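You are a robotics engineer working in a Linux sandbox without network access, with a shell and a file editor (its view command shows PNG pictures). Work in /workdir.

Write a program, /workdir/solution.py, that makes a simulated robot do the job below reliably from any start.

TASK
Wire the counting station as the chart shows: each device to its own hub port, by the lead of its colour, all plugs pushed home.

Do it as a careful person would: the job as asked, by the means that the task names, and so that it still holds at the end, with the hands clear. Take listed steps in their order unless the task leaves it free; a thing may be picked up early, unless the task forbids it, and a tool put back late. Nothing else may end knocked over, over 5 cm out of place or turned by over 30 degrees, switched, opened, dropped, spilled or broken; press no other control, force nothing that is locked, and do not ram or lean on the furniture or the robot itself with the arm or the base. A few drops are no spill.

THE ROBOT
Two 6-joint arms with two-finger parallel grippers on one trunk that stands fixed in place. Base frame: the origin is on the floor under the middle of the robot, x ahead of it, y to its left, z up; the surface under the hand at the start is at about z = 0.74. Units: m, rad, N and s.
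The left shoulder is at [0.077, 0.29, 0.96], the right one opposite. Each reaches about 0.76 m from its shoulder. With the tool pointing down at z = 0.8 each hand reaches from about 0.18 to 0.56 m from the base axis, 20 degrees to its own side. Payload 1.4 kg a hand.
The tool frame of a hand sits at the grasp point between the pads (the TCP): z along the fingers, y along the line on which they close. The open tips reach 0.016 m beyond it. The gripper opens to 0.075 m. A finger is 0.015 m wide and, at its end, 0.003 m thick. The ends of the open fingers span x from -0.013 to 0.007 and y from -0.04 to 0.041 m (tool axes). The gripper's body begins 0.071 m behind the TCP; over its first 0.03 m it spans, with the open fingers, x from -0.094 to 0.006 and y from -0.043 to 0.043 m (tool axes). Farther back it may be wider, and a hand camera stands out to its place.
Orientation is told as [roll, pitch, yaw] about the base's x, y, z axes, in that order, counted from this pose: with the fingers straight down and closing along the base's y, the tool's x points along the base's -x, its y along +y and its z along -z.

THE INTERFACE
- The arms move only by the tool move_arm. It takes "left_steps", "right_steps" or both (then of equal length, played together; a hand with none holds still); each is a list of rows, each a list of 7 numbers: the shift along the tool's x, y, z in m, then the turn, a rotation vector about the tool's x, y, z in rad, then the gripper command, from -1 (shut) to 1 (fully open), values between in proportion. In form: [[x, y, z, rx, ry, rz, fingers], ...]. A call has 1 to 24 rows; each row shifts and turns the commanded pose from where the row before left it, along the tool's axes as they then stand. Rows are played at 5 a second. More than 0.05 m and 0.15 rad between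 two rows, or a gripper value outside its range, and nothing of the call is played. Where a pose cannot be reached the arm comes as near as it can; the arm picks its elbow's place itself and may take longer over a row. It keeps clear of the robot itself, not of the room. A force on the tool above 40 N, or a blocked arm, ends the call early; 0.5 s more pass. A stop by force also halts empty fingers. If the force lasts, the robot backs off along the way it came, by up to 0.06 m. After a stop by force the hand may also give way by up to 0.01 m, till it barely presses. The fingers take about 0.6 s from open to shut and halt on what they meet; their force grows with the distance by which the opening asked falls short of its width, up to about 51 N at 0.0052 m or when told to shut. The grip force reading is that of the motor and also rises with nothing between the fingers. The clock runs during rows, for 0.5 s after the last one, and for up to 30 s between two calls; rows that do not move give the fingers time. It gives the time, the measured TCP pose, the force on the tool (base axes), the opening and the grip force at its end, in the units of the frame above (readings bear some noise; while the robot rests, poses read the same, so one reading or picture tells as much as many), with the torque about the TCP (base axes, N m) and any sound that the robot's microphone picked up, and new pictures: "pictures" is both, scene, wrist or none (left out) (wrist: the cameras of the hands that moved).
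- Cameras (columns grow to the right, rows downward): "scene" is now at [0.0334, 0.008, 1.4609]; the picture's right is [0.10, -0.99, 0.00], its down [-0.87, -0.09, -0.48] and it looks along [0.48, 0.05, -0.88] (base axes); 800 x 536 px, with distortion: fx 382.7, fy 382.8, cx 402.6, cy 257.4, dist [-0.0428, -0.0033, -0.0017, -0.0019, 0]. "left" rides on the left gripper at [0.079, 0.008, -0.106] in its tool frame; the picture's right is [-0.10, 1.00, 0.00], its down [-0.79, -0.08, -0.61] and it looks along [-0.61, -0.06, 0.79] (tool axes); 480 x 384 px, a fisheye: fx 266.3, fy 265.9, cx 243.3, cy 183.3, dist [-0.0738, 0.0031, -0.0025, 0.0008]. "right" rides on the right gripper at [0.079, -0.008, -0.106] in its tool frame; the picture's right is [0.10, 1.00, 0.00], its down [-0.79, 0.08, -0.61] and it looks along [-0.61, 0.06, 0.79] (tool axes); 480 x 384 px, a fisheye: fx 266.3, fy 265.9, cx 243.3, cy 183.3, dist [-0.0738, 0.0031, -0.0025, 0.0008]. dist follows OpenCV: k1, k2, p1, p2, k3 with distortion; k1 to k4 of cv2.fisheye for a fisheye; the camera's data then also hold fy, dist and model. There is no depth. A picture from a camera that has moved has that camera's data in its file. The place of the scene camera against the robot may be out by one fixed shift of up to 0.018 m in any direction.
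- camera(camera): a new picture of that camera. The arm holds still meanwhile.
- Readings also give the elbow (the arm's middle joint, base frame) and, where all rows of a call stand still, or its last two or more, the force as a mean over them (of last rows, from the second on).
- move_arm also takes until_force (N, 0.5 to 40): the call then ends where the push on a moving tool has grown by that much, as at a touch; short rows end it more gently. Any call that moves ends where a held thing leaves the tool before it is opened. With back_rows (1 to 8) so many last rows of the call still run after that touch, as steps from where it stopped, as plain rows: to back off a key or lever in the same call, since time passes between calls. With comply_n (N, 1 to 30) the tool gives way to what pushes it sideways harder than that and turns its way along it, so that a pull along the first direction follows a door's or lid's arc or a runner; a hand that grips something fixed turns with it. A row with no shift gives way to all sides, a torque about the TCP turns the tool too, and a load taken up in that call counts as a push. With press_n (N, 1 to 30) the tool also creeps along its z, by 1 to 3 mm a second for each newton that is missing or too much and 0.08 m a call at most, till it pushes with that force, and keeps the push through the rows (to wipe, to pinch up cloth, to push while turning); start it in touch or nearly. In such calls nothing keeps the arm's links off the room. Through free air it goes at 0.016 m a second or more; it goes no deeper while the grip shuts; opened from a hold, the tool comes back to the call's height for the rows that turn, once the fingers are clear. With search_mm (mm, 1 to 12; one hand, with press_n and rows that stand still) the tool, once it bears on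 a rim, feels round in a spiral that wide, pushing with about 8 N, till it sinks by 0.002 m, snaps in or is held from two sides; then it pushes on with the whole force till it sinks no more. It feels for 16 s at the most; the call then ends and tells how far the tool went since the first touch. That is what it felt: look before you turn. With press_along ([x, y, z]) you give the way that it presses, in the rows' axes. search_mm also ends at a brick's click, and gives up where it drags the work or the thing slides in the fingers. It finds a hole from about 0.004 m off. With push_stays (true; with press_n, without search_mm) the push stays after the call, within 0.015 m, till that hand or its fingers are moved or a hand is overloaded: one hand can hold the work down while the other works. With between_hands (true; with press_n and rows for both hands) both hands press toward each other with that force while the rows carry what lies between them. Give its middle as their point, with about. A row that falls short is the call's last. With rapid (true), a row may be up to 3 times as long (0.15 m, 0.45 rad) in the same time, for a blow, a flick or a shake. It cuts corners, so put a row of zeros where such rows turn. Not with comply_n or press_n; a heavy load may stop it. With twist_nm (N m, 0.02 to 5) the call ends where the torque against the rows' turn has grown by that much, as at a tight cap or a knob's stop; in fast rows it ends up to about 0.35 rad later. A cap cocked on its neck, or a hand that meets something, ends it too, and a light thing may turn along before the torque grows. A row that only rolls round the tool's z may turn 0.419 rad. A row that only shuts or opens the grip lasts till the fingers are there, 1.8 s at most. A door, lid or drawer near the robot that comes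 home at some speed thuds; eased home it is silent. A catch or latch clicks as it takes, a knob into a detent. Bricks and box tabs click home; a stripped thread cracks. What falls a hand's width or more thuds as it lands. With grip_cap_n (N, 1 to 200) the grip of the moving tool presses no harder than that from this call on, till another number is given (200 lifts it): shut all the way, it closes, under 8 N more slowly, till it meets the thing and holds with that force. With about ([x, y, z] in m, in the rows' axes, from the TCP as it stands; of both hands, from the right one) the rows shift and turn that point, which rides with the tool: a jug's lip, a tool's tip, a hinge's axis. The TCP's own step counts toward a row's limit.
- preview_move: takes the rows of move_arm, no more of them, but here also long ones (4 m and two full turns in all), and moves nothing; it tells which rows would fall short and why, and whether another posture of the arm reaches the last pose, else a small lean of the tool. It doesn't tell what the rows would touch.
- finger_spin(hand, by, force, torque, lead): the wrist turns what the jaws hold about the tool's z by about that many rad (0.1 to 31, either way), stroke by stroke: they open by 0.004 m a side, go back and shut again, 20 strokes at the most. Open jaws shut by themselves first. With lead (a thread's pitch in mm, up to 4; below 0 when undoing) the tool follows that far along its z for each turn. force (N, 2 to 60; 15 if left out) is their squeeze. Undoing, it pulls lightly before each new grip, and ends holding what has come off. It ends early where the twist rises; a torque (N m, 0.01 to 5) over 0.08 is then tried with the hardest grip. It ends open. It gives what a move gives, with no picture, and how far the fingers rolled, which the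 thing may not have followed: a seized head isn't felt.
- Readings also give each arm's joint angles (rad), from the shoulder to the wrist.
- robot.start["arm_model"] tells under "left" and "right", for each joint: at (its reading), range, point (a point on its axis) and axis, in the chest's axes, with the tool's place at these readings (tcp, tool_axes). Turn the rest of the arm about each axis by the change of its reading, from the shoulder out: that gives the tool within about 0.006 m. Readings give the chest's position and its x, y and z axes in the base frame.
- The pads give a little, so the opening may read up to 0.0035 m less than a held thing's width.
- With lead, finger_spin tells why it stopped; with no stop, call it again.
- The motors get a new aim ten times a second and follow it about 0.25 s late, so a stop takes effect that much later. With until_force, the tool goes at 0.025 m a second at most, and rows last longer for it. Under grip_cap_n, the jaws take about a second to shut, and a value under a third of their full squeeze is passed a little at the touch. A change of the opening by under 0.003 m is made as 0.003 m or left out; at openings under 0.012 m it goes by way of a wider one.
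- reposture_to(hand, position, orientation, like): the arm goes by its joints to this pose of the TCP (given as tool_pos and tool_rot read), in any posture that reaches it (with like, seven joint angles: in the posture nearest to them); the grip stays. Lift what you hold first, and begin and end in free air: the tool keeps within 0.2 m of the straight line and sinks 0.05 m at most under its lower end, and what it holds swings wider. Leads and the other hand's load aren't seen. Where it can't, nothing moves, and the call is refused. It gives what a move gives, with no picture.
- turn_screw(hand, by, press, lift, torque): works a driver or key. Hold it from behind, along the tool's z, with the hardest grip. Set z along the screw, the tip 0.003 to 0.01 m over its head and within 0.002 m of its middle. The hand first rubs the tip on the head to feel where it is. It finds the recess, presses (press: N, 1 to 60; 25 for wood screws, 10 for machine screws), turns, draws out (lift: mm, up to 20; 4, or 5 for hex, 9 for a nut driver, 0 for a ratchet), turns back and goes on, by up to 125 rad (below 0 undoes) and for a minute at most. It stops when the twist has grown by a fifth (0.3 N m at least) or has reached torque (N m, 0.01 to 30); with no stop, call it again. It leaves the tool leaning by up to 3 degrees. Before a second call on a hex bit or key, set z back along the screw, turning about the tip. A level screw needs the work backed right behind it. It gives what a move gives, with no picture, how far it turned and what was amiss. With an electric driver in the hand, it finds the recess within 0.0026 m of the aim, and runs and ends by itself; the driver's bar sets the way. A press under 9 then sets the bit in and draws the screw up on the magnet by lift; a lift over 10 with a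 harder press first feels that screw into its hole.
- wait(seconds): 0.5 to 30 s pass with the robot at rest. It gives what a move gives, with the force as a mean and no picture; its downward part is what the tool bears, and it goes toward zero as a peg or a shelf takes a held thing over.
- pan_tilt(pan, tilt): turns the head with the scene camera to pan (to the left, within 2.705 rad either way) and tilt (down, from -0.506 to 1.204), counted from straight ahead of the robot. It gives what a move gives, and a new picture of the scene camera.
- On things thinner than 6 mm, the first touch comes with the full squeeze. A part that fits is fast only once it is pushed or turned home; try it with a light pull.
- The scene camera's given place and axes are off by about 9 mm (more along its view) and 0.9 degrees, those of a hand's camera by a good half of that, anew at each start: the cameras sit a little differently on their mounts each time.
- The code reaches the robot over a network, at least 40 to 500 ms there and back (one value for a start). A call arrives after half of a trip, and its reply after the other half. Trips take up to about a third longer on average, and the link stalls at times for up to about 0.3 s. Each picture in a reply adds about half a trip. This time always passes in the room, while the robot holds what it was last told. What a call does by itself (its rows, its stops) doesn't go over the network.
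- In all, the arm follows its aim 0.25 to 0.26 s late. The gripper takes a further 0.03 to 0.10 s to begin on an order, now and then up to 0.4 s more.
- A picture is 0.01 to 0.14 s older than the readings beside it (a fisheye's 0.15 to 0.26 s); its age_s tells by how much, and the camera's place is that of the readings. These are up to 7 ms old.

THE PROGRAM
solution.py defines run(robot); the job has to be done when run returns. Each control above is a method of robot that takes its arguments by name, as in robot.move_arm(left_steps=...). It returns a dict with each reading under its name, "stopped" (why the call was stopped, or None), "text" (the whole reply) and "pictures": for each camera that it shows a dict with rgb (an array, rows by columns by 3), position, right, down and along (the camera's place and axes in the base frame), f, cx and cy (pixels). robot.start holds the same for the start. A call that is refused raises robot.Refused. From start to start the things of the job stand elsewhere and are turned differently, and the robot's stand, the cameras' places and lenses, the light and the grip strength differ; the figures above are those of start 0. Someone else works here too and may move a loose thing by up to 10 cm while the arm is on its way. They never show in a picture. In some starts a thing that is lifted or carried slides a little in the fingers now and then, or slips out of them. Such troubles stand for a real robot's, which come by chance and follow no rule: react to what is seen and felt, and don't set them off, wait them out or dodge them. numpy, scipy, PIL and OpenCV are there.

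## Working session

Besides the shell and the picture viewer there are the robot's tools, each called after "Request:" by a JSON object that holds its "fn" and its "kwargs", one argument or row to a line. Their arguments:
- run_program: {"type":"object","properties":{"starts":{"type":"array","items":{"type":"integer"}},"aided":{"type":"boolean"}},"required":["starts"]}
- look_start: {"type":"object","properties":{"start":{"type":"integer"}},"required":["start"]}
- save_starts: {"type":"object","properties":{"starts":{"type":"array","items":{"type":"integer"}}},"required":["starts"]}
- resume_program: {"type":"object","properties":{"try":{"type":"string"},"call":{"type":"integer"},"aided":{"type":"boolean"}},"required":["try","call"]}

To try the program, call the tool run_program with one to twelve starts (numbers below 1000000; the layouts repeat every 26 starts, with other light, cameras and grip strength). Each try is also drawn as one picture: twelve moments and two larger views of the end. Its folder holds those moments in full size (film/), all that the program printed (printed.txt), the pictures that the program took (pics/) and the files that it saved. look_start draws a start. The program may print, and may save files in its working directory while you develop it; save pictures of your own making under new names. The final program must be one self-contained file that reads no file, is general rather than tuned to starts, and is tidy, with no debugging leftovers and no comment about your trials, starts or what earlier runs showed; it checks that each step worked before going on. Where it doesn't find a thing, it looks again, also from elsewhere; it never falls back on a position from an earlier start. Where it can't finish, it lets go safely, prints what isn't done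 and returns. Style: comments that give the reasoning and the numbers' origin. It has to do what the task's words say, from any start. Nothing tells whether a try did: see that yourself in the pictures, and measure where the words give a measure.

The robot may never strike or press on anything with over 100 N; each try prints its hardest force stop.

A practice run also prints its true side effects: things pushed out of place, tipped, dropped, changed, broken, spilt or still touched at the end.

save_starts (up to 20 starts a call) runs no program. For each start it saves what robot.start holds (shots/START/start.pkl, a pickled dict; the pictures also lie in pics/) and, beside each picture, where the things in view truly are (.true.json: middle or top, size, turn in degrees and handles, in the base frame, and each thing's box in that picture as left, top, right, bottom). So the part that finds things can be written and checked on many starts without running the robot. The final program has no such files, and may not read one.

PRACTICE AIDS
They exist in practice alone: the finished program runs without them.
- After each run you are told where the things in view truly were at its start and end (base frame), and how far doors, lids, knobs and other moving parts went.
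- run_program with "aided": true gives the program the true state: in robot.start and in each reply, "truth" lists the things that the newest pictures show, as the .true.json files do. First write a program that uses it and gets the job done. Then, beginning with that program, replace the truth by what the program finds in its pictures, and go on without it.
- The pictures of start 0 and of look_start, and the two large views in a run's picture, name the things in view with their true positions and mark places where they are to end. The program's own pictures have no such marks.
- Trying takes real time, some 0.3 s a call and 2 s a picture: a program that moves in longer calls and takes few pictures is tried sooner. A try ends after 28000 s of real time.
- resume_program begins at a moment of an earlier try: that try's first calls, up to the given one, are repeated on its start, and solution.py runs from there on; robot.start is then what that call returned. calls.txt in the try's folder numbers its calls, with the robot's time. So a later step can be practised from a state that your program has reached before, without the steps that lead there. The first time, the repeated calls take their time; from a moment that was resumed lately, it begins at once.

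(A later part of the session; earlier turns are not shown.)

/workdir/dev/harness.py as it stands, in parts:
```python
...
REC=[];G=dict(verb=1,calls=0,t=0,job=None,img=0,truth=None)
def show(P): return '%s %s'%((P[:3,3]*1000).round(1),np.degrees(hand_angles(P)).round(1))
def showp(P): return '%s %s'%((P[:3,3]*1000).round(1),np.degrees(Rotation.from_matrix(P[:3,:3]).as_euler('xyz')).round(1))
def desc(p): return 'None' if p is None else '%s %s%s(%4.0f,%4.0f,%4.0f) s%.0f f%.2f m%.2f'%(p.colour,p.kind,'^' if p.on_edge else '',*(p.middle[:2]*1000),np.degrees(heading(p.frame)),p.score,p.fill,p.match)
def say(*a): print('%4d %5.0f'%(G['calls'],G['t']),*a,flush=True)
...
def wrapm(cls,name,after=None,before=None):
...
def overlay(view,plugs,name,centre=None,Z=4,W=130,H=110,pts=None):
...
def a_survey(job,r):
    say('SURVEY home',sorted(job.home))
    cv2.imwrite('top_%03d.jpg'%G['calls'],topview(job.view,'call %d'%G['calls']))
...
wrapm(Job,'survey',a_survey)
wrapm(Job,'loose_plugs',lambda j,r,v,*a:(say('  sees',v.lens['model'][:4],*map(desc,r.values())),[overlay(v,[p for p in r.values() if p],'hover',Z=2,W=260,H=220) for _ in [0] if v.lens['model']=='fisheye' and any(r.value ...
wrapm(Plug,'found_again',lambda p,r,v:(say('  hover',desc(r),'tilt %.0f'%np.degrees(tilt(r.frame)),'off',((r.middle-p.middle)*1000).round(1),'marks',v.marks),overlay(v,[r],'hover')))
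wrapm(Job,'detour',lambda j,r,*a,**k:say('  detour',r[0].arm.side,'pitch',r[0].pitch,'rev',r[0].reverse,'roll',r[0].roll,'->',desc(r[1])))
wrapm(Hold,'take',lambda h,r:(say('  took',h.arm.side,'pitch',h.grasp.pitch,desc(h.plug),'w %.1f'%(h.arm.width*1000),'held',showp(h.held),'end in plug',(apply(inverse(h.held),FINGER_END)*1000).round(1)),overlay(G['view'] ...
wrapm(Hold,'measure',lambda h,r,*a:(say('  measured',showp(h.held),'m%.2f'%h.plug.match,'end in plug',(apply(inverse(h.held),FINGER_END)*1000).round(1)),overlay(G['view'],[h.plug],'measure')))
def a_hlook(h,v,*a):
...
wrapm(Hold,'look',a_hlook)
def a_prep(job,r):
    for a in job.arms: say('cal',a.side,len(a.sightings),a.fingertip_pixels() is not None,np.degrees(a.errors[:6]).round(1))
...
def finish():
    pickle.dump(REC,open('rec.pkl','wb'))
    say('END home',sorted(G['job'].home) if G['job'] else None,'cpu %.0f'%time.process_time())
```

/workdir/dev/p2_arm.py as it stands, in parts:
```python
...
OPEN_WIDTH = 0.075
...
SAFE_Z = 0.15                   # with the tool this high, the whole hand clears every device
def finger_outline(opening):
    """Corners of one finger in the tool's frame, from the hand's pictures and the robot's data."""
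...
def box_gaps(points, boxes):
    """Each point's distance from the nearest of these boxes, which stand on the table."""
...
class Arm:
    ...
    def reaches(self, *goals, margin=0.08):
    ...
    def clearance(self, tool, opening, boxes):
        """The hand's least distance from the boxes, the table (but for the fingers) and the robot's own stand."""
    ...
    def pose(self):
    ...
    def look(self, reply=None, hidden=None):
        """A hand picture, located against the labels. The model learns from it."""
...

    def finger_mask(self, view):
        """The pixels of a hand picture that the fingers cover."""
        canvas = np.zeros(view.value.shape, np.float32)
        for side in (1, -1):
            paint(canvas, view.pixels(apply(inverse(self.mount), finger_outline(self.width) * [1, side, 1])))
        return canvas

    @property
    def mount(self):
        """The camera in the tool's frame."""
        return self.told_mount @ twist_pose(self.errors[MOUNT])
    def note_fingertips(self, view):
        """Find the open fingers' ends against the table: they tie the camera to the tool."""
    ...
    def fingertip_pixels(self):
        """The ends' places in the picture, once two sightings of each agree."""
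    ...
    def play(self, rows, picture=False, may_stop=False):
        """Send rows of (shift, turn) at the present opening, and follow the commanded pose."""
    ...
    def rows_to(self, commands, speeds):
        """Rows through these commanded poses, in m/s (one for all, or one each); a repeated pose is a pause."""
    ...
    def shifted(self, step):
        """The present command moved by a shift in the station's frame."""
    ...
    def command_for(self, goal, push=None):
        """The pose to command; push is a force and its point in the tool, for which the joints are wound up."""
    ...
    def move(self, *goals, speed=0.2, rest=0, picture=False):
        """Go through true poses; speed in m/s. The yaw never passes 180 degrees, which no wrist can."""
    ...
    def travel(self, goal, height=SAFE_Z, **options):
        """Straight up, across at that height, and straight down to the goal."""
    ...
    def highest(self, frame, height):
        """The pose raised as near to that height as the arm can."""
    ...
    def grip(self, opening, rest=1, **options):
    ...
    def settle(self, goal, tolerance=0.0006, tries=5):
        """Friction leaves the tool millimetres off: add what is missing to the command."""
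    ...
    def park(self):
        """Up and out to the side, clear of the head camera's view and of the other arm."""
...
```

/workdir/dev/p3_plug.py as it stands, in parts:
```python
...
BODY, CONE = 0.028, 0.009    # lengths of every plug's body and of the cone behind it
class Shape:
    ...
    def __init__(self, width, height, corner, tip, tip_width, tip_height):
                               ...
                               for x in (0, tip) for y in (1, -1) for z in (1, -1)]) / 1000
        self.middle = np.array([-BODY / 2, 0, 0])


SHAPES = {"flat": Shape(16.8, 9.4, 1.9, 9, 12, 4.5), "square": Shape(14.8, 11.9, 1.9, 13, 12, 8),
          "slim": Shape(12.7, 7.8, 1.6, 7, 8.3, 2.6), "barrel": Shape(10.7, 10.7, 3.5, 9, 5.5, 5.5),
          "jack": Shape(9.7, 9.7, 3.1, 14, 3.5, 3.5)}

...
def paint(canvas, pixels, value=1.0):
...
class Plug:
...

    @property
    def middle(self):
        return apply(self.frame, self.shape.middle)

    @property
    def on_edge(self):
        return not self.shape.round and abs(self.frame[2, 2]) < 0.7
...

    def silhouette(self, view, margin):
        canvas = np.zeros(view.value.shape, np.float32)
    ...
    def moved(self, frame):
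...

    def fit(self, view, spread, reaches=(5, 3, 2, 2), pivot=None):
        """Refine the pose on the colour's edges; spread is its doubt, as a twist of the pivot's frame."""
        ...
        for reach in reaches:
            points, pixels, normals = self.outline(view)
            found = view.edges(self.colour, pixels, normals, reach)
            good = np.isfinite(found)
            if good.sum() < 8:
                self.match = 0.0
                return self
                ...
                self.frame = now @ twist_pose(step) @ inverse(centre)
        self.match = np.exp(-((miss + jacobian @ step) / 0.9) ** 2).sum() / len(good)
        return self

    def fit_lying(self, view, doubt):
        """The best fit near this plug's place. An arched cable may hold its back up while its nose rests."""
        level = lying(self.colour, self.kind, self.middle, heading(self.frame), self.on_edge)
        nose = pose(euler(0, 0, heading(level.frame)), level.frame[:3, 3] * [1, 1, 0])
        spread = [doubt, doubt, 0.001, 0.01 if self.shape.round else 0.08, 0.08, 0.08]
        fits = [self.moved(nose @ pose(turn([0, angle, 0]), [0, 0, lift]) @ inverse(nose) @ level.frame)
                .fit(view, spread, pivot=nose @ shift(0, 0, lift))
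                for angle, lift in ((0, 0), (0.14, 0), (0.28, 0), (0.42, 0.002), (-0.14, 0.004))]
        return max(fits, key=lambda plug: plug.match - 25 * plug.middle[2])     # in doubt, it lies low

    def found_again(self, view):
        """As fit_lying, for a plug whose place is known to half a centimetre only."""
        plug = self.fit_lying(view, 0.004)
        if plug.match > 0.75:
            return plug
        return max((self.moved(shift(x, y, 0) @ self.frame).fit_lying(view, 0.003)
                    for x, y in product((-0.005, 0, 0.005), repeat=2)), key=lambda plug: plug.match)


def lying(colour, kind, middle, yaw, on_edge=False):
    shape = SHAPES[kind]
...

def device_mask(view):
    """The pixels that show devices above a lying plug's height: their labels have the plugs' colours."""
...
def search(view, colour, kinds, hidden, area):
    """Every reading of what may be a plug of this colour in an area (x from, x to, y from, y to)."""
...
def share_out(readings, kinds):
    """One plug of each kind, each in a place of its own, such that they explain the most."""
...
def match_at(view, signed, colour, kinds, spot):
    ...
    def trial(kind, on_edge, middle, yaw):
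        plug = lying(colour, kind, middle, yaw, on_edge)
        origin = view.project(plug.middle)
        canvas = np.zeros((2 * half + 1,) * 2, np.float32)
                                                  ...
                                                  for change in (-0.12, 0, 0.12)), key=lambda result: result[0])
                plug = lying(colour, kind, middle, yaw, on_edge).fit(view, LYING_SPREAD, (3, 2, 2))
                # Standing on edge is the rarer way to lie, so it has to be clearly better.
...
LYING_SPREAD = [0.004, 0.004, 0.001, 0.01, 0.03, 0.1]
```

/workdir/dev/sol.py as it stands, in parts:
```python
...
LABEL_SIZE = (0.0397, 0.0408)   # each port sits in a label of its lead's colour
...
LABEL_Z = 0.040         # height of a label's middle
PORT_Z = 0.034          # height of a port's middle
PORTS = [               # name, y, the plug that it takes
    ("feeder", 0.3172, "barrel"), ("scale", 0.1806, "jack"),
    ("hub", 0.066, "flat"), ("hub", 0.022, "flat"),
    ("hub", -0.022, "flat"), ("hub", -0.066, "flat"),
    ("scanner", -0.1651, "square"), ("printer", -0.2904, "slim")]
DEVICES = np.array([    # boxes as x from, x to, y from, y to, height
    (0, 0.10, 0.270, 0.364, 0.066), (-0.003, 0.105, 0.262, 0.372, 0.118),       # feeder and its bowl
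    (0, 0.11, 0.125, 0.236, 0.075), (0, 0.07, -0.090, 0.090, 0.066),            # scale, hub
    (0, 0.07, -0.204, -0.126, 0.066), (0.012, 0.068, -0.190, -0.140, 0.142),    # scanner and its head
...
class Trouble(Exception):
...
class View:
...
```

View /workdir/tmp/a.png

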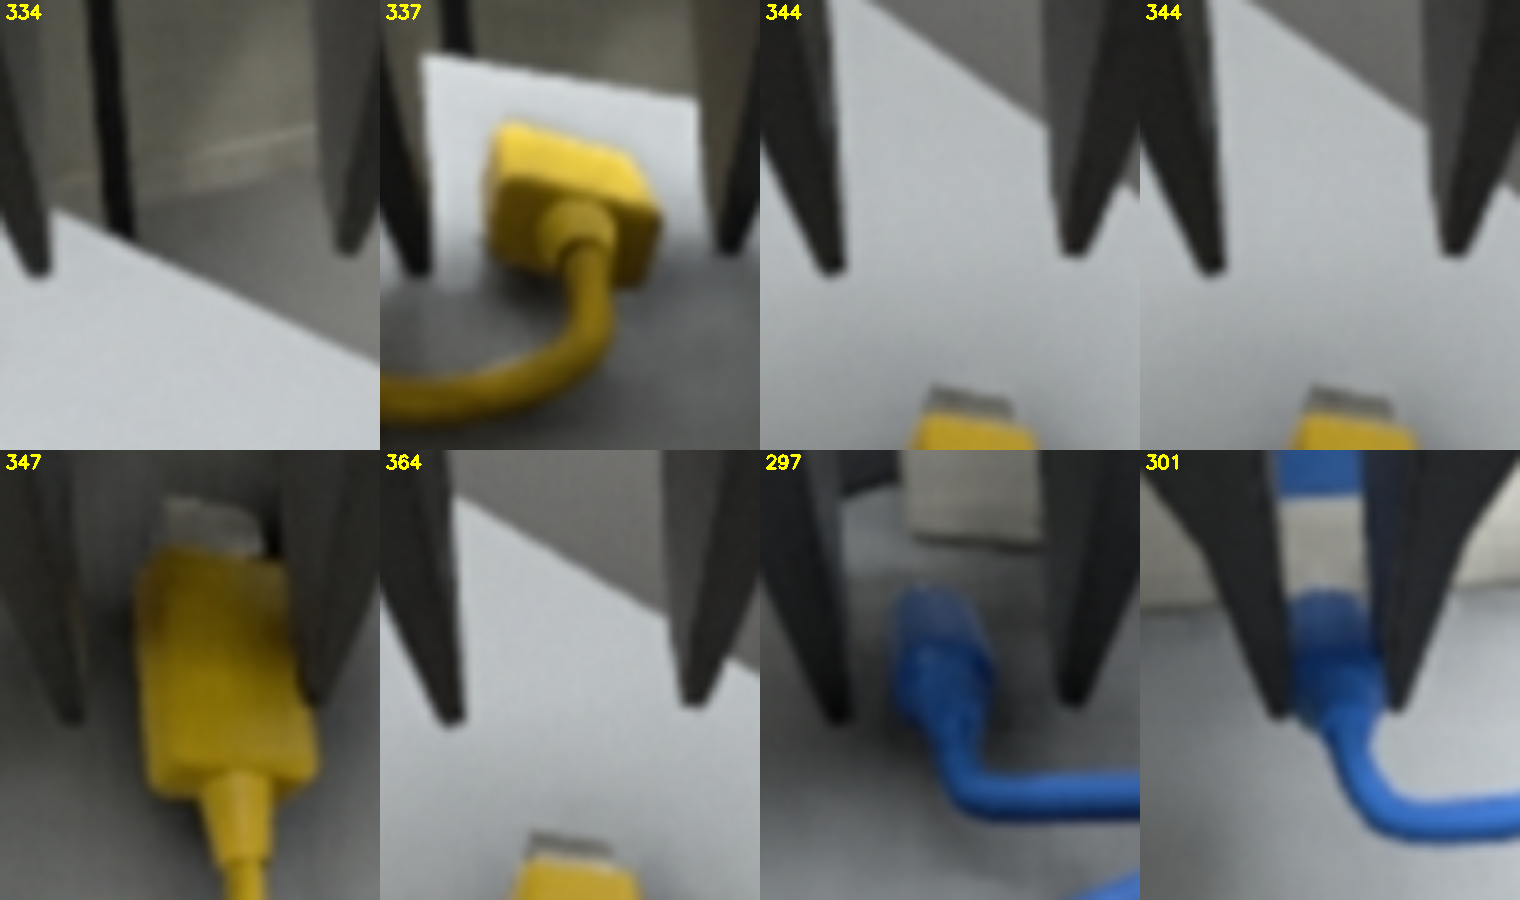

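```bash
cd /workdir; cp -r dev dev_v2; python3 - <<'E'
import re
p='/workdir/dev/p3_plug.py';s=open(p).read()
a=s.index("    @property\n    def on_edge");b=s.index("    def silhouette")
s=s[:a]+'''    @property
    def roll(self):
        """How far it is rolled about its length. Every plug here also fits upside down."""
        return 0.0 if self.shape.round else wrap(2 * np.arctan2(self.frame[2, 1], self.frame[2, 2])) / 2

'''+s[b:]
s=s.replace('''    def fit(self, view, spread, reaches=(5, 3, 2, 2), pivot=None):''','''    def fit(self, view, spread, reaches=(5, 3, 2, 2), pivot=None, hidden=None):''')
s=s.replace('''            points, pixels, normals = self.outline(view)
            found = view.edges(self.colour, pixels, normals, reach)
            good = np.isfinite(found)
            if good.sum() < 8:''','''            points, pixels, normals = self.outline(view)
            shown = np.ones(len(pixels), bool) if hidden is None else sample(hidden, pixels) < 0.5
            found = view.edges(self.colour, pixels, normals, reach)
            good = np.isfinite(found) & shown
            if good.sum() < 8:''')
s=s.replace("** 2).sum() / len(good)\n","** 2).sum() / shown.sum()\n")
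a=s.index("    def fit_lying");b=s.index("    def found_again")
s=s[:a]+'''    def fit_lying(self, view, doubt):
        """The best fit near this plug's place. Its springy cable may hold its back up or keep it rolled."""
        spread = [doubt, doubt, 0.001, 0.01 if self.shape.round else 0.12, 0.08, 0.08]

        def trial(roll, angle=0.0, lift=0.0):
            level = lying(self.colour, self.kind, self.middle, heading(self.frame), roll).frame
            nose = pose(euler(0, 0, heading(level)), level[:3, 3] * [1, 1, 0])
            return (self.moved(nose @ pose(turn([0, angle, 0]), [0, 0, lift]) @ inverse(nose) @ level)
                    .fit(view, spread, pivot=nose @ shift(0, 0, lift)))

        def best(fits):
            return max(fits, key=lambda plug: plug.match - 25 * plug.middle[2])     # in doubt, it lies low

        rolled = best(map(trial, (0,) if self.shape.round else (0, 0.3, -0.3, 0.7, -0.7, 1.15, -1.15, np.pi / 2)))
        return best([rolled] + [trial(roll, *pitched) for roll in {0, rolled.roll}
                                for pitched in ((0.14, 0), (0.28, 0), (0.42, 0.002), (-0.14, 0.004))])

'''+s[b:]
a=s.index("def lying(");b=s.index("def device_mask")
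s=s[:a]+'''def lying(colour, kind, middle, yaw, roll=0.0):
    shape = SHAPES[kind]
    frame = pose(euler(roll, 0, yaw), [middle[0], middle[1], shape.extent(np.pi / 2 - roll) / 2])
    return Plug(colour, kind, frame @ shift(*-shape.middle))


'''+s[b:]
s=s.replace('''        self.middle = np.array([-BODY / 2, 0, 0])
''','''        self.middle = np.array([-BODY / 2, 0, 0])

    def extent(self, angle):
        """Its size across, in a direction that is rolled by this angle from its width."""
        return self.width if self.round else self.width * abs(np.cos(angle)) + self.height * abs(np.sin(angle))
''')
s=s.replace("plug = lying(colour, kind, middle, yaw, on_edge)\n","plug = lying(colour, kind, middle, yaw, on_edge * np.pi / 2)\n")
s=s.replace("plug = lying(colour, kind, middle, yaw, on_edge).fit(view, LYING_SPREAD, (3, 2, 2))","plug = lying(colour, kind, middle, yaw, on_edge * np.pi / 2).fit(view, LYING_SPREAD, (3, 2, 2))")
open(p,'w').write(s)

p='/workdir/dev/p2_arm.py';s=open(p).read()
a=s.index("    def finger_mask");b=s.index("    @property\n    def mount")
s=s[:a]+'''    def finger_mask(self, view):
        """The pixels of a picture, this hand's or the other's, that the fingers cover."""
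        canvas = np.zeros(view.value.shape, np.float32)
        for side in (1, -1):
            outline = finger_outline(self.width)
            inner = outline * [1, 0, 1] + [0, self.width / 2, 0]
            paint(canvas, view.project(apply(self.pose, np.r_[outline, inner] * [1, side, 1])))
        return canvas

'''+s[b:]
open(p,'w').write(s)
E
cat > dev/p4_hold.py <<'E'


# ---------------------------------------------------------------------------
# Taking a plug, carrying it and pushing it home
# ---------------------------------------------------------------------------
FINGER_ROOM = 0.013     # opening beyond a plug's width: more than the aim's error, less than a neighbour's gap
PAD_GIVE = 0.001        # by this much the opening reads less than a held plug's width
FINGER_END = np.array([0.005, 0, 0.016])    # between the fingers' ends, in the tool's frame
HELD_AT = -0.019        # the rear third is held, so that the fingers stay off the device when the plug is home
MOST_ROLL = 0.4         # rolled any more, the hand's upper finger would close above a lying plug
TRAIL_Z = 0.085         # over the plugs that are home, yet so low that a cable cannot fall on a device
LANE_X = -0.085         # from here back, the hand passes all devices at that height
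PUSHES = (12, 20, 27, 32)       # N; plugs need 6 to 24 N by their kind, and get little more than it takes
HOME_GAP = 0.0012       # a plug that is home is flush; one that waits at its catch stands out by 3 mm


def port_frame(port):
    return shift(0, PORTS[port][1], PORT_Z)


def label_mask(view, port):
    """The pixels of a port's label, against which its plug has no outline."""
    canvas = np.zeros(view.value.shape, np.float32)
    corners = np.array(list(product([0], (-0.5, 0.5), (-0.5, 0.5)))) * [0, *LABEL_SIZE]
    paint(canvas, view.project(corners + [0, PORTS[port][1], LABEL_Z]))
    return canvas


def widened(mask, pixels=2):
    return cv2.dilate(mask, np.ones((2 * pixels + 1,) * 2))


class Grasp:
    """A way to take a plug by its sides. Only a hand that leans back over the cable can plug it in."""

    def __init__(self, arm, pitch, reverse=False, lean=0.0):
        self.arm, self.pitch, self.reverse, self.lean = arm, pitch, reverse, lean

    def roll(self, plug):
        """Pads are too rough to set a rolled plug straight, so the hand rolls with it."""
        return self.lean + (np.clip(plug.roll, -MOST_ROLL, MOST_ROLL) if abs(plug.roll) > 0.07 else 0)

    def opening(self, plug):
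        return plug.shape.extent(plug.roll - self.roll(plug)) + FINGER_ROOM

    def tool(self, plug):
        """The tool's pose, with the fingers' ends 1 mm over the level of the plug's underside."""
        axes = (euler(self.roll(plug), tilt(plug.frame), heading(plug.frame))
                @ hand_axes(0, self.pitch, np.pi * self.reverse))
        end = apply(plug.frame, [-0.013 if self.reverse else HELD_AT, 0, 0])
        underside = 0 if end[2] < 0.02 else end[2] - plug.shape.height / 2
        end[2] = underside + 0.001 + abs(np.sin(self.roll(plug))) * self.opening(plug) / 2
        return pose(axes, end - axes @ FINGER_END)

    def fits(self, plug, boxes, room=0.005, carried_to=None):
        """Whether the hand has room and reach at the plug, or with the plug once that is carried to a pose."""
        tool = self.tool(plug)
        if carried_to is not None:
            tool = carried_to @ inverse(plug.frame) @ tool
        return (self.arm.clearance(tool, self.opening(plug), boxes) > room
                and self.arm.reaches(tool, shift(0, 0, 0.05) @ tool))


class Hold:
    """A plug that a hand closes on."""

    def __init__(self, grasp, plug):
        self.arm, self.plug, self.grasp = grasp.arm, plug, grasp
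        self.held = None        # the plug's frame in the tool's
        self.aim = np.zeros(3)  # what friction and sag take from a move at the port, added to the next one
        self.port = self.witness = None     # where it is being plugged in, and the other arm, which watches that

    def tool(self, frame):
        return frame @ inverse(self.held)

    def check(self):
        if self.arm.width < 0.004:
            raise Trouble("the plug slipped out")

    # -- taking and laying down ---------------------------------------------
    def take(self):
        """From a hover to fingers shut on a lying plug. Each look corrects what the last move missed."""
        arm = self.arm
        goal = self.grasp.tool(self.plug)
        for _ in range(4):
            arm.opening = self.grasp.opening(self.plug)
            arm.move(shift(0, 0, 0.014) @ goal, speed=0.1)
            arm.settle(shift(0, 0, 0.014) @ goal, 0.002, 2)
            # Aimed 2 mm too deep, the fingers' ends surely come down on the table.
            reply = arm.play(arm.rows_to([arm.shifted(shift(0, 0, -0.016))], 0.04) + [np.zeros(6)], picture=True)
            self.plug = self.plug.fit_lying(arm.look(reply), 0.0025)
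            if self.plug.match < 0.35:
                raise Trouble("the plug is not between the fingers")
            goal = self.grasp.tool(self.plug)
            miss = euler(0, 0, -heading(self.plug.frame)) @ (apply(arm.pose, FINGER_END) - apply(goal, FINGER_END))
            askew = euler(0, 0, -heading(self.plug.frame)) @ rotvec(arm.pose[:3, :3] @ goal[:3, :3].T)
            if abs(miss[0]) < 0.003 and abs(miss[1]) < 0.0045 and miss[2] < 0.0035 and abs(askew[0]) < 0.1:
                return self.close()
            arm.play(arm.rows_to([arm.shifted(shift(0, 0, 0.016))], 0.08))
        raise Trouble("the fingers do not come down beside the plug")

    def take_in_port(self):
        """The same for a plug that sticks in its port."""
        goal = self.grasp.tool(self.plug)
        self.arm.move(shift(0, 0, 0.014) @ goal, speed=0.1)
        self.arm.settle(shift(0, 0, 0.014) @ goal, 0.002, 2)
        self.arm.play(self.arm.rows_to([self.arm.shifted(shift(0, 0, -0.014))], 0.04))
        self.arm.settle(goal, 0.001, 3)
        self.close()

    def close(self):
        """Closing pads centre the plug and turn its length along them."""
        held = inverse(self.arm.pose) @ self.plug.frame
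        self.arm.grip(0, rest=3)
        along = unit(held[:3, 0] * [1, 0, 1])
        across = [0, np.sign(held[1, 1]), 0] if self.flush else unit(np.cross(held[:3, 2], along))
        middle = self.plug.shape.middle
        self.held = pose(np.c_[along, across, np.cross(along, across)], apply(held, middle) * [1, 0, 1]) @ shift(*-middle)

    @property
    def flush(self):
        """Whether the opening is the plug's width. Held by its corners, or with a cable, it is wider."""
        return -0.0012 < self.arm.width + PAD_GIVE - self.plug.shape.width < 0.0009

    def carry(self, frame):
        """Take the plug to this pose, low and trailing its cable."""
        arm, goal = self.arm, self.tool(frame)
        arm.local = np.eye(4)
        up = arm.highest(arm.pose, TRAIL_Z)
        out = shift(min(0, LANE_X - up[0, 3]), 0, 0) @ up
        arm.move(up, *[out][:arm.reaches(out, margin=0.04)], arm.highest(goal, TRAIL_Z), speed=0.12)
        self.check()
        arm.move(goal, speed=0.1)
        self.check()

    def lay(self):
        """Down until a finger's end is on the table, and let go."""
        arm = self.arm
        lowest = apply(arm.pose, FINGER_END)[2] - abs(arm.pose[2, 1]) * arm.width / 2
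        arm.move(shift(0, 0, -0.001 - lowest) @ arm.pose, speed=0.06)
        self.let_go()

    def let_go(self):
        arm = self.arm
        arm.grip(arm.width + FINGER_ROOM, rest=2)
        arm.play(arm.rows_to([arm.shifted(shift(0, 0, 0.035))], 0.06))

    # -- plugging in --------------------------------------------------------
    def measure(self, reply):
        """Where the plug is now. The own camera places the hand; the other sees from the side how the plug has slid."""
        def covered(view):
            return np.maximum(self.plug.silhouette(view, 5), widened(self.arm.finger_mask(view)))

        self.check()
        self.plug.frame = self.arm.pose @ self.held
        self.arm.look(reply, lambda view: self.plug.silhouette(view, 5))
        self.plug.frame = self.arm.pose @ self.held
        view = self.witness.look(hidden=covered)
        hidden = widened(np.maximum(self.arm.finger_mask(view), label_mask(view, self.port)), 1)

        def trial(x, z, angle):
            pads = self.plug.frame @ shift(HELD_AT, 0, 0) @ pose(turn([0, angle, 0]), [x, 0, z])
            return (self.plug.moved(pads @ shift(-HELD_AT, 0, 0))
                    .fit(view, [0.002, 0.0001, 0.002, 0.002, 0.08, 0.002], (3, 2, 2), pads, hidden))

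        plug = trial(0, 0, 0)
        if plug.match < 0.75:
            plug = max((trial(*slide) for slide in product((0, -0.005, 0.005), (0, -0.004, 0.004), (0, -0.25, 0.25))),
                       key=lambda other: other.match)
        if plug.match < 0.45:
            raise Trouble("the plug does not sit well in the fingers")
        self.plug, self.held = plug, inverse(self.arm.pose) @ plug.frame

    def command(self, tip, force=0.0):
        """The command that brings the plug's tip to this place, counted from the port's mouth, and pushes."""
        length = self.plug.shape.tip
        goal = self.tool(shift(*(self.aim + tip - [length, 0, 0])) @ port_frame(self.port))
        return self.arm.command_for(goal, (np.array([force, 0, 0]), apply(self.held, [length, 0, 0])))

    def tip_after(self, commands, speeds):
        """Move, and see where the plug's tip has got to."""
        self.measure(self.arm.play(self.arm.rows_to(commands, speeds) + [np.zeros(6)], picture=True, may_stop=True))
        return apply(inverse(port_frame(self.port)) @ self.plug.frame, [self.plug.shape.tip, 0, 0])

    def peck(self, y, z):
        """Draw back, come in slowly and press with some 9 N, which takes a tip that is in the mouth a little way in."""
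        back, near, touch, press = (self.command([x, y, z], force)
                                    for x, force in ((-0.012, 0), (-0.003, 0), (0.004, 1), (0.004, 6)))
        return self.tip_after([back, back, near, touch, press], [0.09, 0.09, 0.02, 0.015, 0.05])

    @property
    def snapped(self):
        return "snap" in " ".join(self.arm.sounds)

    def push(self, tip):
        """Push ever harder until the plug snaps in. False if it only sits on the rim."""
        for force in PUSHES:
            if self.snapped:
                return True
            light, hard = self.command([tip[0], 0, 0], 3), self.command([tip[0] + 0.002, 0, 0], force)
            tip = self.tip_after([hard, hard, light], 0.07)
            if tip[0] < 0.0025:
                return False
        if self.snapped or tip[0] > self.plug.shape.tip - HOME_GAP:
            return True
        raise Trouble("the plug jams")

    def insert(self, port, witness, boxes):
        """Find the port by pecks, each aimed by pictures of the last, and push the plug home."""
        self.port, self.witness = port, witness
        self.arm.sounds.clear()
        self.measure(None)
        if self.arm.clearance(self.tool(port_frame(port)), self.arm.width, boxes) < -0.003:
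            raise Trouble("the plug has tipped in the fingers")
        tip = apply(inverse(port_frame(port)) @ self.plug.frame, [self.plug.shape.tip, 0, 0])
        if tip[0] < -0.002:
            tip = self.tip_after([self.command([x, 0, 0]) for x in (-0.015, -0.015, -0.005)], [0.06, 0.06, 0.02])
            self.aim[1:] -= 0.8 * tip[1:]
        # The mouth catches a tip within about 1 mm. Each miss makes the port less likely to be just there.
        spots = np.array(list(product(np.arange(-6, 7), repeat=2))) * 0.0005
        odds = (1 + ((spots / 0.001) ** 2).sum(1)) ** -2
        for _ in range(16):
            if tip[0] > 0.001 and self.push(tip):
                # Slack first: joints that are still wound up would jerk the opening fingers into the device.
                self.arm.play(self.arm.rows_to([self.command([self.plug.shape.tip, 0, 0])], 0.05), may_stop=True)
                return self.let_go()
            if tip[0] > -0.002:
                odds *= 1 - 0.7 * np.exp(-((spots - tip[1:]) ** 2).sum(1) / 0.001 ** 2)
            spot = spots[odds.argmax()]
            tip = self.peck(*spot)
            if tip[0] < -0.004:
                raise Trouble("something is in the way at the port")
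            if tip[0] < 0.001:
                self.aim[1:] -= 0.6 * np.clip(tip[1:] - spot, -0.004, 0.004)
        raise Trouble("the tip does not find the port")
E
cat > dev/p5_job.py <<'E'


# ---------------------------------------------------------------------------
# The job
# ---------------------------------------------------------------------------
TABLE_AREA = (-0.26, 0.14, -0.62, 0.62)     # where leads are looked for: all that lies before the chart
MIDDLE_Y = 0.025        # a plug this near the hub's middle lies clear of both short leads once they are plugged in
MOST_BEND = 0.9         # a plug that is laid down further round from its cable's pull flips when it is let go
SPRING_BACK = 0.4       # else it turns back by about this share of that angle
CALIBRATION_POSES = [   # x, y, z, pitch, yaw for the left hand: they show labels and move every joint
    (-0.13, 0.14, 0.13, -0.5, -0.2), (-0.13, 0.22, 0.07, -0.55, -0.9), (-0.07, 0.05, 0.05, -0.65, 0),
    (-0.12, 0, 0.06, -0.4, 0.8), (-0.11, 0.06, 0.11, -0.1, 0)]
SPARE_POSES = [(-0.15, y, 0.1, -0.2, 0) for y in (0.1, 0.2, 0.02, 0.3, 0.15, 0.25)]


class Lead:
    def __init__(self, colour, ports):
        self.colour = colour
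        self.hub, self.device = sorted(ports, key=lambda port: PORTS[port][0] != "hub")
        self.ports = [self.hub, self.device]
        self.side = np.sign(PORTS[self.device][1])
        # Every cable is 0.10 to 0.13 m longer than the way between its ports.
        self.length = abs(PORTS[self.hub][1] - PORTS[self.device][1]) + 0.12
        self.long = self.length > 0.3
        self.cells = np.zeros((0, 2))   # where the head camera last saw its colour on the table
        self.wrong = []                 # readings of plugs that the fingers or a closer look disproved


class Job:
    def __init__(self, robot):
        self.robot = robot
        self.arms = [Arm(robot, "left"), Arm(robot, "right")]
        self.station, self.view, self.hold, self.leads = None, None, None, []
        self.plugged = {}       # the plugs that are in their ports, home or not, as last seen

    def home(self, port):
        return port in self.plugged and self.plugged[port].frame[0, 3] > -HOME_GAP

    # -- looking ------------------------------------------------------------
    def prepare(self):
        """Find the station, and learn each arm's errors from its labels."""
        for arm in self.arms:
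            arm.opening = OPEN_WIDTH
            arm.park()
        for head in (None, (0, 1.0), (0.3, 1.0), (-0.3, 1.0), (0, 0.75)):
            reply = self.robot.pan_tilt(pan=head[0], tilt=head[1]) if head else self.robot.camera(camera="scene")
            self.view = View(reply["pictures"]["scene"])
            self.station = find_station(self.view)
            if self.station:
                break
        else:
            raise Trouble("the station is not in sight")
        self.leads = [Lead(colour, [port for port, own in enumerate(self.station.colours) if own == colour])
                      for colour in COLOURS]
        for arm in self.arms:
            arm.station, arm.base = self.station, inverse(self.station.frame)
            for count, (x, y, z, pitch, yaw) in enumerate(CALIBRATION_POSES + SPARE_POSES):
                if count >= len(CALIBRATION_POSES) and arm.fingertip_pixels() is not None:
                    break
                arm.local = np.eye(4)
                goal = pose(hand_axes(0, pitch, yaw * arm.sign), [x, y * arm.sign, z])
                arm.note_fingertips(arm.look(arm.move(goal, picture=True)))
            arm.park()

    def survey(self):
        """A head picture with both arms out of the way."""
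        for arm in self.arms:
            arm.park()
        view = View(self.robot.camera(camera="scene")["pictures"]["scene"])
        view.pose, self.view = self.view.pose, view
        free = 1 - device_mask(view)
        for lead in self.leads:
            # A cable is two pixels wide here and pales by the blur; specks of grain are shorter than it.
            _, parts, sizes, _ = cv2.connectedComponentsWithStats((view.tints[lead.colour] * free > 0.7).astype(np.uint8))
            pixels = np.argwhere((parts > 0) & (sizes[parts, cv2.CC_STAT_AREA] > 12))[:, ::-1]
            cells = view.on_level(pixels, 0.004)[:, :2] if len(pixels) else np.zeros((0, 2))
            lead.cells = cells[np.all((cells > TABLE_AREA[::2]) & (cells < TABLE_AREA[1::2]), axis=1)]

    def look_down(self, x, y):
        """A picture from a hand that points down. It is finer than the head's and also shows what is beside the devices."""
        arm = self.engage(self.arms_for(y)[0])
        arm.opening = OPEN_WIDTH
        view = arm.look(arm.travel(pose(hand_axes(0, 0, 0), [x, y, SAFE_Z]), picture=True))
        return view, arm.finger_mask(view)

    def inspect(self, view, hidden, port):
        """See whether a plug is in this port, and how far it stands out."""
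        hidden = widened(np.maximum(hidden, label_mask(view, port)), 1)
        plug = max((Plug(self.station.colours[port], PORTS[port][2], shift(-gap, 0, 0) @ port_frame(port))
                    .fit(view, [0.003, 0.0003, 0.0002, 0.02, 0.01, 0.02], (3, 2, 2), hidden=hidden)
                    for gap in (0, 0.003, 0.006, 0.009)), key=lambda plug: plug.match + 10 * plug.frame[0, 3])
        self.plugged.pop(port, None)
        if plug.match > 0.45:
            self.plugged[port] = plug

    def inspect_all(self):
        for ports in ([0, 1], [2, 3], [4, 5], [6, 7]):
            view, hidden = self.look_down(-0.04, np.mean([PORTS[port][1] for port in ports]))
            for port in ports:
                self.inspect(view, hidden, port)
        for arm in self.arms:
            arm.sounds.clear()

    def loose_plugs(self, lead, view, hidden=0, area=TABLE_AREA):
        """The lead's plugs that lie in an area of this picture, by their ports."""
        hidden = np.maximum(hidden, device_mask(view))
        for plug in self.plugged.values():
            hidden = np.maximum(hidden, plug.silhouette(view, 2))
        ports = [port for port in lead.ports if port not in self.plugged]
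        kinds = [PORTS[port][2] for port in ports]
        readings = [plug for plug in search(view, lead.colour, kinds, hidden, area)
                    if not any(plug.kind == other.kind and np.linalg.norm(plug.middle - other.middle) < 0.012
                               for other in lead.wrong)]
        return dict(zip(ports, share_out(readings, kinds).values()))

    def seek(self, lead, port, y):
        return self.loose_plugs(lead, *self.look_down(-0.07, y), (*TABLE_AREA[:2], y - 0.16, y + 0.16))[port]

    def find(self, lead, port):
        plug = self.loose_plugs(lead, self.view)[port]
        for y in sorted((0.45, 0.27, 0.09, -0.09, -0.27, -0.45), key=lambda y: abs(y - PORTS[port][1])):
            plug = plug or self.seek(lead, port, y)
        if not plug:
            lead.wrong.clear()
            raise Trouble("the plug is not in sight")
        return plug

    def other(self, arm):
        return self.arms[arm is self.arms[0]]

    def engage(self, arm):
        self.other(arm).park()
        return arm

    # -- planning -----------------------------------------------------------
    def boxes(self, but=None):
        """What the hand has to keep clear of: the devices and the plugs in them."""
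        plugs = [(-BODY - CONE, 0, PORTS[port][1] - 0.009, PORTS[port][1] + 0.009, PORT_Z + 0.006)
                 for port in self.plugged if port != but]
        return np.array([*DEVICES, *plugs])

    def arms_for(self, *ys):
        return self.arms if sum(ys) > 0 else self.arms[::-1]

    def direct_grasp(self, plug, port, room=0.005):
        """A grasp with which the plug can be both taken and pushed home, or None."""
        if abs(plug.roll) > MOST_ROLL + 0.05:
            return None
        boxes = self.boxes(port)
        for arm in self.arms_for(plug.middle[1], PORTS[port][1]):
            for pitch in (-0.7, -0.8, -0.6, -0.5):
                grasp = Grasp(arm, pitch)
                if grasp.fits(plug, boxes, room) and grasp.fits(plug, boxes, 0.002, port_frame(port)):
                    return grasp
        return None

    def spots(self, lead, plug, aside):
        """Places to lay a plug down at, the best first, each with the heading that the plug will come to rest in."""
        anchors = [np.array([-BODY - CONE, PORTS[port][1]]) for port in lead.ports if port in self.plugged]
        taken = cKDTree(np.concatenate([other.cells for other in self.leads if other is not lead] + [[[1.0, 0]]]))
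        # A long lead's first plug goes most of its way now: the cable then trails straight and hardly turns it.
        near = [-0.12, PORTS[lead.hub][1], 0] if lead.long and not anchors else plug.middle
        # The hand rolls a plug level, as far as it can.
        roll = np.sign(plug.roll) * max(0, abs(plug.roll) - MOST_ROLL - 0.6)
        behind, boxes, spots = apply(plug.frame, [-0.13, 0, 0]), self.boxes(), []
        for x, y in product((-0.07, -0.09, -0.11, -0.13), (-0.01, 0.005, 0.02) * np.array(lead.side) if aside
                            else np.arange(-0.45, 0.46, 0.015)):
            drawn = np.array([x, y]) - behind[:2]
            pull = np.arctan2(drawn[1], drawn[0])
            for bend in np.linspace(-MOST_BEND, MOST_BEND, 9):
                spot = lying(plug.colour, plug.kind, (x, y), pull + bend, roll)
                cover = apply(spot.frame, np.outer(np.arange(0.01, -0.06, -0.015), [1, 0, 0]))
                if any(np.linalg.norm(cover[-1, :2] - anchor) > lead.length - 0.05 for anchor in anchors):
                    continue
                gaps = np.minimum(taken.query(cover[:, :2])[0], box_gaps(cover, boxes))
                rest = wrap(pull + (1 - SPRING_BACK) * bend)
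                cost = (np.maximum(0, 0.03 - gaps).sum() + 0.3 * np.linalg.norm(spot.middle - near)
                        + max(0, 0.11 - np.linalg.norm(drawn))      # a cable can be drawn but not pushed
                        + 0.03 * abs(rest) + 0.02 * bend ** 2)
                spots.append((cost, len(spots), spot, rest, wrap(pull - heading(plug.frame)) + bend))
        return [entry[2:] for entry in sorted(spots)]

    def detour(self, lead, plug, port, aside=False):
        """A grasp, and a free spot where the plug can be laid so that it can then be taken for plugging in."""
        boxes, spots = self.boxes(), self.spots(lead, plug, aside)
        for lean in (0, 0.25, -0.25):
            grasps = [Grasp(arm, pitch, reverse, lean) for pitch in (-0.6, -0.3, 0) for reverse in (False, True)
                      for arm in self.arms_for(plug.middle[1])]
            grasps = [(grasp, hand_angles(grasp.tool(plug))[2]) for grasp in grasps if grasp.fits(plug, boxes)]
            # Best with room for a swing of 17 degrees either way; at the least, a step in the right direction.
            for swings, count in (((-0.3, 0.3), 600), ((0,), 600), ((), None)) if grasps else ():
                for spot, rest, turned in spots[:count]:
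                    # The hand has to go round the way that the cable does, or it winds the cable up.
                    grasp = next((grasp for grasp, yaw in grasps if abs(yaw + turned) < np.pi
                                  and grasp.fits(plug, boxes, carried_to=spot.frame)), None)
                    if grasp and all(self.direct_grasp(lying(plug.colour, plug.kind, spot.middle, rest + swing), port)
                                     for swing in swings):
                        return grasp, spot
        raise Trouble("no grasp reaches the plug")

    # -- acting -------------------------------------------------------------
    def fetch(self, lead, port, plug, aside=False):
        """Take a loose plug. Returns the spot to lay it at, or None if it can go straight into its port."""
        for _ in range(4):
            grasp, spot = None if aside else self.direct_grasp(plug, port), None
            if not grasp:
                grasp, spot = self.detour(lead, plug, port, aside)
            arm = self.engage(grasp.arm)
            arm.opening = grasp.opening(plug)
            seen = plug.found_again(arm.look(arm.travel(shift(0, 0, 0.05) @ grasp.tool(plug), picture=True)))
            if seen.match < 0.55:
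                seen = self.seek(lead, port, np.clip(plug.middle[1], -0.45, 0.45))
                if not seen:
                    lead.wrong.append(plug)
                    raise Trouble("the plug is not where it was seen")
                plug = seen
                continue
            planned, plug = plug, seen
            if (grasp.fits(plug, self.boxes(), 0.001) and abs(plug.roll - planned.roll) < MOST_ROLL
                    and np.linalg.norm(plug.middle - planned.middle) < 0.02):
                break
        else:
            raise Trouble("the looks at the plug do not agree")
        self.hold = hold = Hold(grasp, plug)
        hold.take()
        hold.check()
        if not hold.flush and not spot:
            if abs(arm.width + PAD_GIVE - SHAPES[PORTS[sum(lead.ports) - port][2]].width) < 0.0008:
                lead.wrong.append(plug)     # it is the lead's other plug
            raise Trouble(f"the fingers hold {1000 * arm.width:.1f} mm, which is not the plug's width")
        lead.wrong.clear()
        return spot

    def lay_at(self, spot):
        self.hold.carry(shift(0, 0, 0.015) @ spot.frame)
        self.hold.lay()
        self.hold = None

    def watch(self, arm, port):
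        """Bring this hand to where its camera sees the port from the side, over the cables and clear of the other hand."""
        arm.opening = 0.02
        for pitch, yaw in product((-0.75, -0.5), (1.2, 1.0, 0.8)):
            axes = hand_axes(0, pitch, -yaw * arm.sign)
            end = np.array([-0.025 - 0.115 / np.tan(yaw), PORTS[port][1] + 0.115 * arm.sign, 0.08])
            goal = pose(axes, end - axes @ FINGER_END)
            if arm.reaches(goal) and arm.clearance(goal, arm.opening, self.boxes()) > 0.01:
                arm.travel(goal, 0.12, rest=1)
                return arm
        raise Trouble("the other hand cannot watch the port")

    def plug_in(self, port):
        """Push the held plug home, and see that it stays when the hand is off."""
        arm = self.hold.arm
        witness = self.watch(self.other(arm), port)
        self.plugged.pop(port, None)
        self.hold.insert(port, witness, self.boxes())
        self.hold = None
        view = witness.look()
        self.inspect(view, arm.finger_mask(view), port)
        witness.park()

    def connect(self, lead, port):
        """One step towards having this plug home: turn it the right way, plug it in, or push it the last bit."""
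        if port in self.plugged:
            plug = self.plugged[port]
            grasp = self.direct_grasp(plug, port, 0.001)
            if not grasp:
                raise Trouble("no grasp reaches the plug in its port")
            self.engage(grasp.arm).opening = grasp.opening(plug)
            grasp.arm.look(grasp.arm.travel(shift(0, 0, 0.05) @ grasp.tool(plug), picture=True))
            self.hold = Hold(grasp, plug)
            self.hold.take_in_port()
            return self.plug_in(port)
        spot = self.fetch(lead, port, self.find(lead, port))
        if spot:
            return self.lay_at(spot)
        self.hold.carry(shift(-0.018 - SHAPES[PORTS[port][2]].tip, 0, 0) @ port_frame(port))
        self.plug_in(port)

    def set_aside(self, lead):
        """Bring this lead's device plug to the middle, if it lies where the other short lead is to go."""
        plug = self.find(lead, lead.device)
        if plug.middle[1] * lead.side > -MIDDLE_Y:
            return False
        self.lay_at(self.fetch(lead, lead.device, plug, aside=True))
        return True

    def let_go(self):
        """After trouble: set down what a hand holds, and clear the hands."""
        hold, self.hold = self.hold, None
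        if not hold:
            return
        arm = hold.arm
        if hold.witness:
            hold.witness.park()
        if arm.opening == 0 and arm.width > 0.004 and apply(arm.pose, FINGER_END)[2] > 0.012:
            arm.move(shift(min(0, -0.09 - arm.pose[0, 3]), 0, 0) @ arm.pose, speed=0.05)
            hold.lay()
        else:
            hold.let_go()

    def steps(self):
        """The order of the plugs, such that no plug has to be fetched from under a finished lead.

        The short leads lie on each other's side. The one that is nearer to the middle gets its hub plug
        in, and its other plug waits in the middle until the second lead has crossed over. The long ones
        lie beside their devices, and are carried from there over the short ones to the hub.
        """
        first, second = sorted((lead for lead in self.leads if not lead.long),
                               key=lambda lead: -lead.side * lead.cells[:, 1].sum() / max(1, len(lead.cells)))
        return ([(first, first.hub, first), (second, second.hub, first), (second, second.device, None),
                 (first, first.device, None)]
                + [(lead, port, None) for lead in self.leads if lead.long for port in lead.ports])

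    def work(self):
        self.survey()
        for lead, port, waiting in self.steps() * 1:
            for attempt in range(8):
                if self.home(port):
                    break
                try:
                    if not (waiting and attempt < 3 and waiting.device not in self.plugged and self.set_aside(waiting)):
                        self.connect(lead, port)
                except Trouble as trouble:
                    print(f"{lead.colour} {PORTS[port][2]} plug: {trouble}")
                    self.let_go()
                if any("pop" in sound for arm in self.arms for sound in arm.sounds):
                    self.inspect_all()
                self.survey()
        self.inspect_all()
        for arm in self.arms:
            arm.park()
E
python3 - <<'E'
p='/workdir/dev/harness.py';s=open(p).read()
s=s.replace("'^' if p.on_edge else ''","'^%.0f'%np.degrees(p.roll) if abs(p.roll)>0.07 else ''")
s=s.replace("say('SURVEY home',sorted(job.home))","say('SURVEY home',[p for p in range(8) if job.home(p)])")
s=s.replace("say('END home',sorted(G['job'].home) if G['job'] else None,","say('END home',[p for p in range(8) if G['job'].home(p)] if G['job'] else None,")
s=s.replace("lambda j,r,v,*a:(say('  sees'","lambda j,r,l,v,*a:(say('  sees'")
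s=s.replace("'roll',r[0].roll,","'lean',r[0].lean,")
a=s.index("wrapm(Hold,'measure'");b=s.index("def a_prep")
s=s[:a]+'''def a_measure(h,r,*a):
    v=G['view'];e=apply(inverse(port_frame(h.port))@h.plug.frame,[h.plug.shape.tip,0,0])
    say('    tip',h.plug.kind,(e*1000).round(1),'rpy',np.degrees(Rotation.from_matrix(h.plug.frame[:3,:3]).as_euler('xyz')).round(1),'m%.2f'%h.plug.match,'end',(apply(inverse(h.held),FINGER_END)*1000).round(1)[::2],'p%.1f'%np.degrees(Rotation.from_matrix(h.held[:3,:3]).as_euler('xyz'))[1],'F',G['F'].round(0),'marks',v.marks)
    REC[-1].update(plug=(h.plug.colour,h.plug.kind,h.plug.frame.copy()),holder=h.arm.pose,port=h.port,width=h.arm.width)
    overlay(v,[h.plug],'tip',pts=apply(port_frame(h.port),[[0,0,0]]),Z=6,W=86,H=73)
wrapm(Hold,'measure',a_measure)
def a_insp(j,r,v,hid,port):
    p=j.plugged.get(port)
    say('  inspect',port,'none' if p is None else 'x %.1f m%.2f'%(p.frame[0,3]*1000,p.match),'marks',v.marks)
    overlay(v,[p or Plug(j.station.colours[port],PORTS[port][2],port_frame(port))],'inspect',Z=6,W=86,H=73)
wrapm(Job,'inspect',a_insp)
'''+s[b:]
open(p,'w').write(s)
E
bash dev/build.sh; cat > tmp/plan2.py <<'E'
import sys,pickle,time;sys.path.insert(0,'/workdir/dev')
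import os;os.chdir('/workdir/tmp')
from harness import *
job,_=pickle.load(open('/workdir/runs/016_start3/cp_022.pkl','rb'));job.plugged={}
job.__dict__.pop('home')
for l in job.leads: l.side=np.sign(PORTS[l.device][1])
L={l.colour:l for l in job.leads}
print([(a.colour,b) for a,b,c in job.steps()])
def t(c,k,x,y,h,aside=False,roll=0):
    l=L[c];port=[p for p in l.ports if PORTS[p][2]==k][0];p=lying(c,k,(x/1000,y/1000),np.radians(h),roll);t0=time.time()
    g=None if aside else job.direct_grasp(p,port)
    print(desc(p),'direct',g and (g.arm.side,g.pitch))
    if not g:
        try: job.detour(l,p,port,aside)
        except Trouble as e: print(e)
    print('   %.1fs'%(time.time()-t0))
t('blue','jack',-49,-122,78,True);t('blue','flat',-96,-114,80);t('red','flat',-45,114,-93);t('red','square',-93,117,-93,True)
t('yellow','flat',-25,-463,-160);t('green','flat',-60,420,-170);t('green','flat',-100,300,175)
job.plugged[4]=None;t('yellow','slim',-92,-361,-96);t('yellow','slim',-92,-361,-130);t('yellow','slim',-92,-361,-50,roll=1.5)
job.plugged[3]=None;t('green','barrel',-92,381,96)
class A:
    def __getattr__(s,k): return lambda *a,**k:None
for port in range(8):
    for arm in job.arms:
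        arm.travel=lambda goal,*a,**k:print(port,arm.side,show(goal))
        try: job.watch(arm,port)
        except Trouble as e: print(port,arm.side,e)
E
python3 tmp/plan2.py
```

```text
[('red', 5), ('blue', 2), ('blue', 1), ('red', 6), ('yellow', 4), ('yellow', 7), ('green', 3), ('green', 0)]
blue jack( -49,-122,  78) s0 f0.00 m0.00 direct None
   0     0   detour right pitch -0.6 rev False lean 0 -> blue jack( -70, -10,  38) s0 f0.00 m0.00
   8.9s
blue flat( -96,-114,  80) s0 f0.00 m0.00 direct ('right', -0.7)
   0.0s
red flat( -45, 114, -93) s0 f0.00 m0.00 direct None
   0     0   detour right pitch -0.6 rev True lean 0 -> red flat( -70, 105, -78) s0 f0.00 m0.00
   0.3s
red square( -93, 117, -93) s0 f0.00 m0.00 direct None
   0     0   detour left pitch -0.6 rev False lean 0 -> red square( -70,  10, -60) s0 f0.00 m0.00
   0.1s
yellow flat( -25,-463,-160) s0 f0.00 m0.00 direct None
   0     0   detour right pitch 0 rev True lean 0 -> yellow flat(-130, -30, 106) s0 f0.00 m0.00
   0.3s
green flat( -60, 420,-170) s0 f0.00 m0.00 direct None
   0     0   detour left pitch 0 rev True lean 0 -> green flat(-110,  15,-111) s0 f0.00 m0.00
   0.3s
green flat(-100, 300, 175) s0 f0.00 m0.00 direct None
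   0     0   detour left pitch -0.3 rev True lean 0 -> green flat(-130,  15,-118) s0 f0.00 m0.00
   0.4s
yellow slim( -92,-361, -96) s0 f0.00 m0.00 direct ('right', -0.7)
   0.0s
yellow slim( -92,-361,-130) s0 f0.00 m0.00 direct None
   0     0   detour right pitch 0 rev False lean 0 -> yellow slim( -70,-375, -66) s0 f0.00 m0.00
   0.4s
yellow slim^86( -92,-361, -50) s0 f0.00 m0.00 direct None
   0     0   detour right pitch -0.6 rev False lean 0 -> yellow slim^29( -90,-360, -23) s0 f0.00 m0.00
   0.2s
green barrel( -92, 381,  96) s0 f0.00 m0.00 direct None
   0     0   detour left pitch -0.6 rev False lean 0 -> green barrel( -70, 375,  59) s0 f0.00 m0.00
   19.5s
0 left [-72.3 439.   95.1] [  0.  -43.  -68.8]
0 right [-72.3 195.4  95.1] [  0.  -43.   68.8]
1 left [-72.3 302.4  95.1] [  0.  -43.  -68.8]
1 right [-72.3  58.8  95.1] [  0.  -43.   68.8]
2 left [-72.3 187.8  95.1] [  0.  -43.  -68.8]
2 right [-72.3 -55.8  95.1] [  0.  -43.   68.8]
3 left [-72.3 143.8  95.1] [  0.  -43.  -68.8]
3 right [-72.3 -99.8  95.1] [  0.  -43.   68.8]
4 left [-72.3  99.8  95.1] [  0.  -43.  -68.8]
4 right [ -72.3 -143.8   95.1] [  0.  -43.   68.8]
5 left [-72.3  55.8  95.1] [  0.  -43.  -68.8]
5 right [ -72.3 -187.8   95.1] [  0.  -43.   68.8]
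6 left [-72.3 -43.3  95.1] [  0.  -43.  -68.8]
6 right [ -72.3 -286.9   95.1] [  0.  -43.   68.8]
7 left [ -72.3 -168.6   95.1] [  0.  -43.  -68.8]
7 right [ -72.3 -412.2   95.1] [  0.  -43.   68.8]
```

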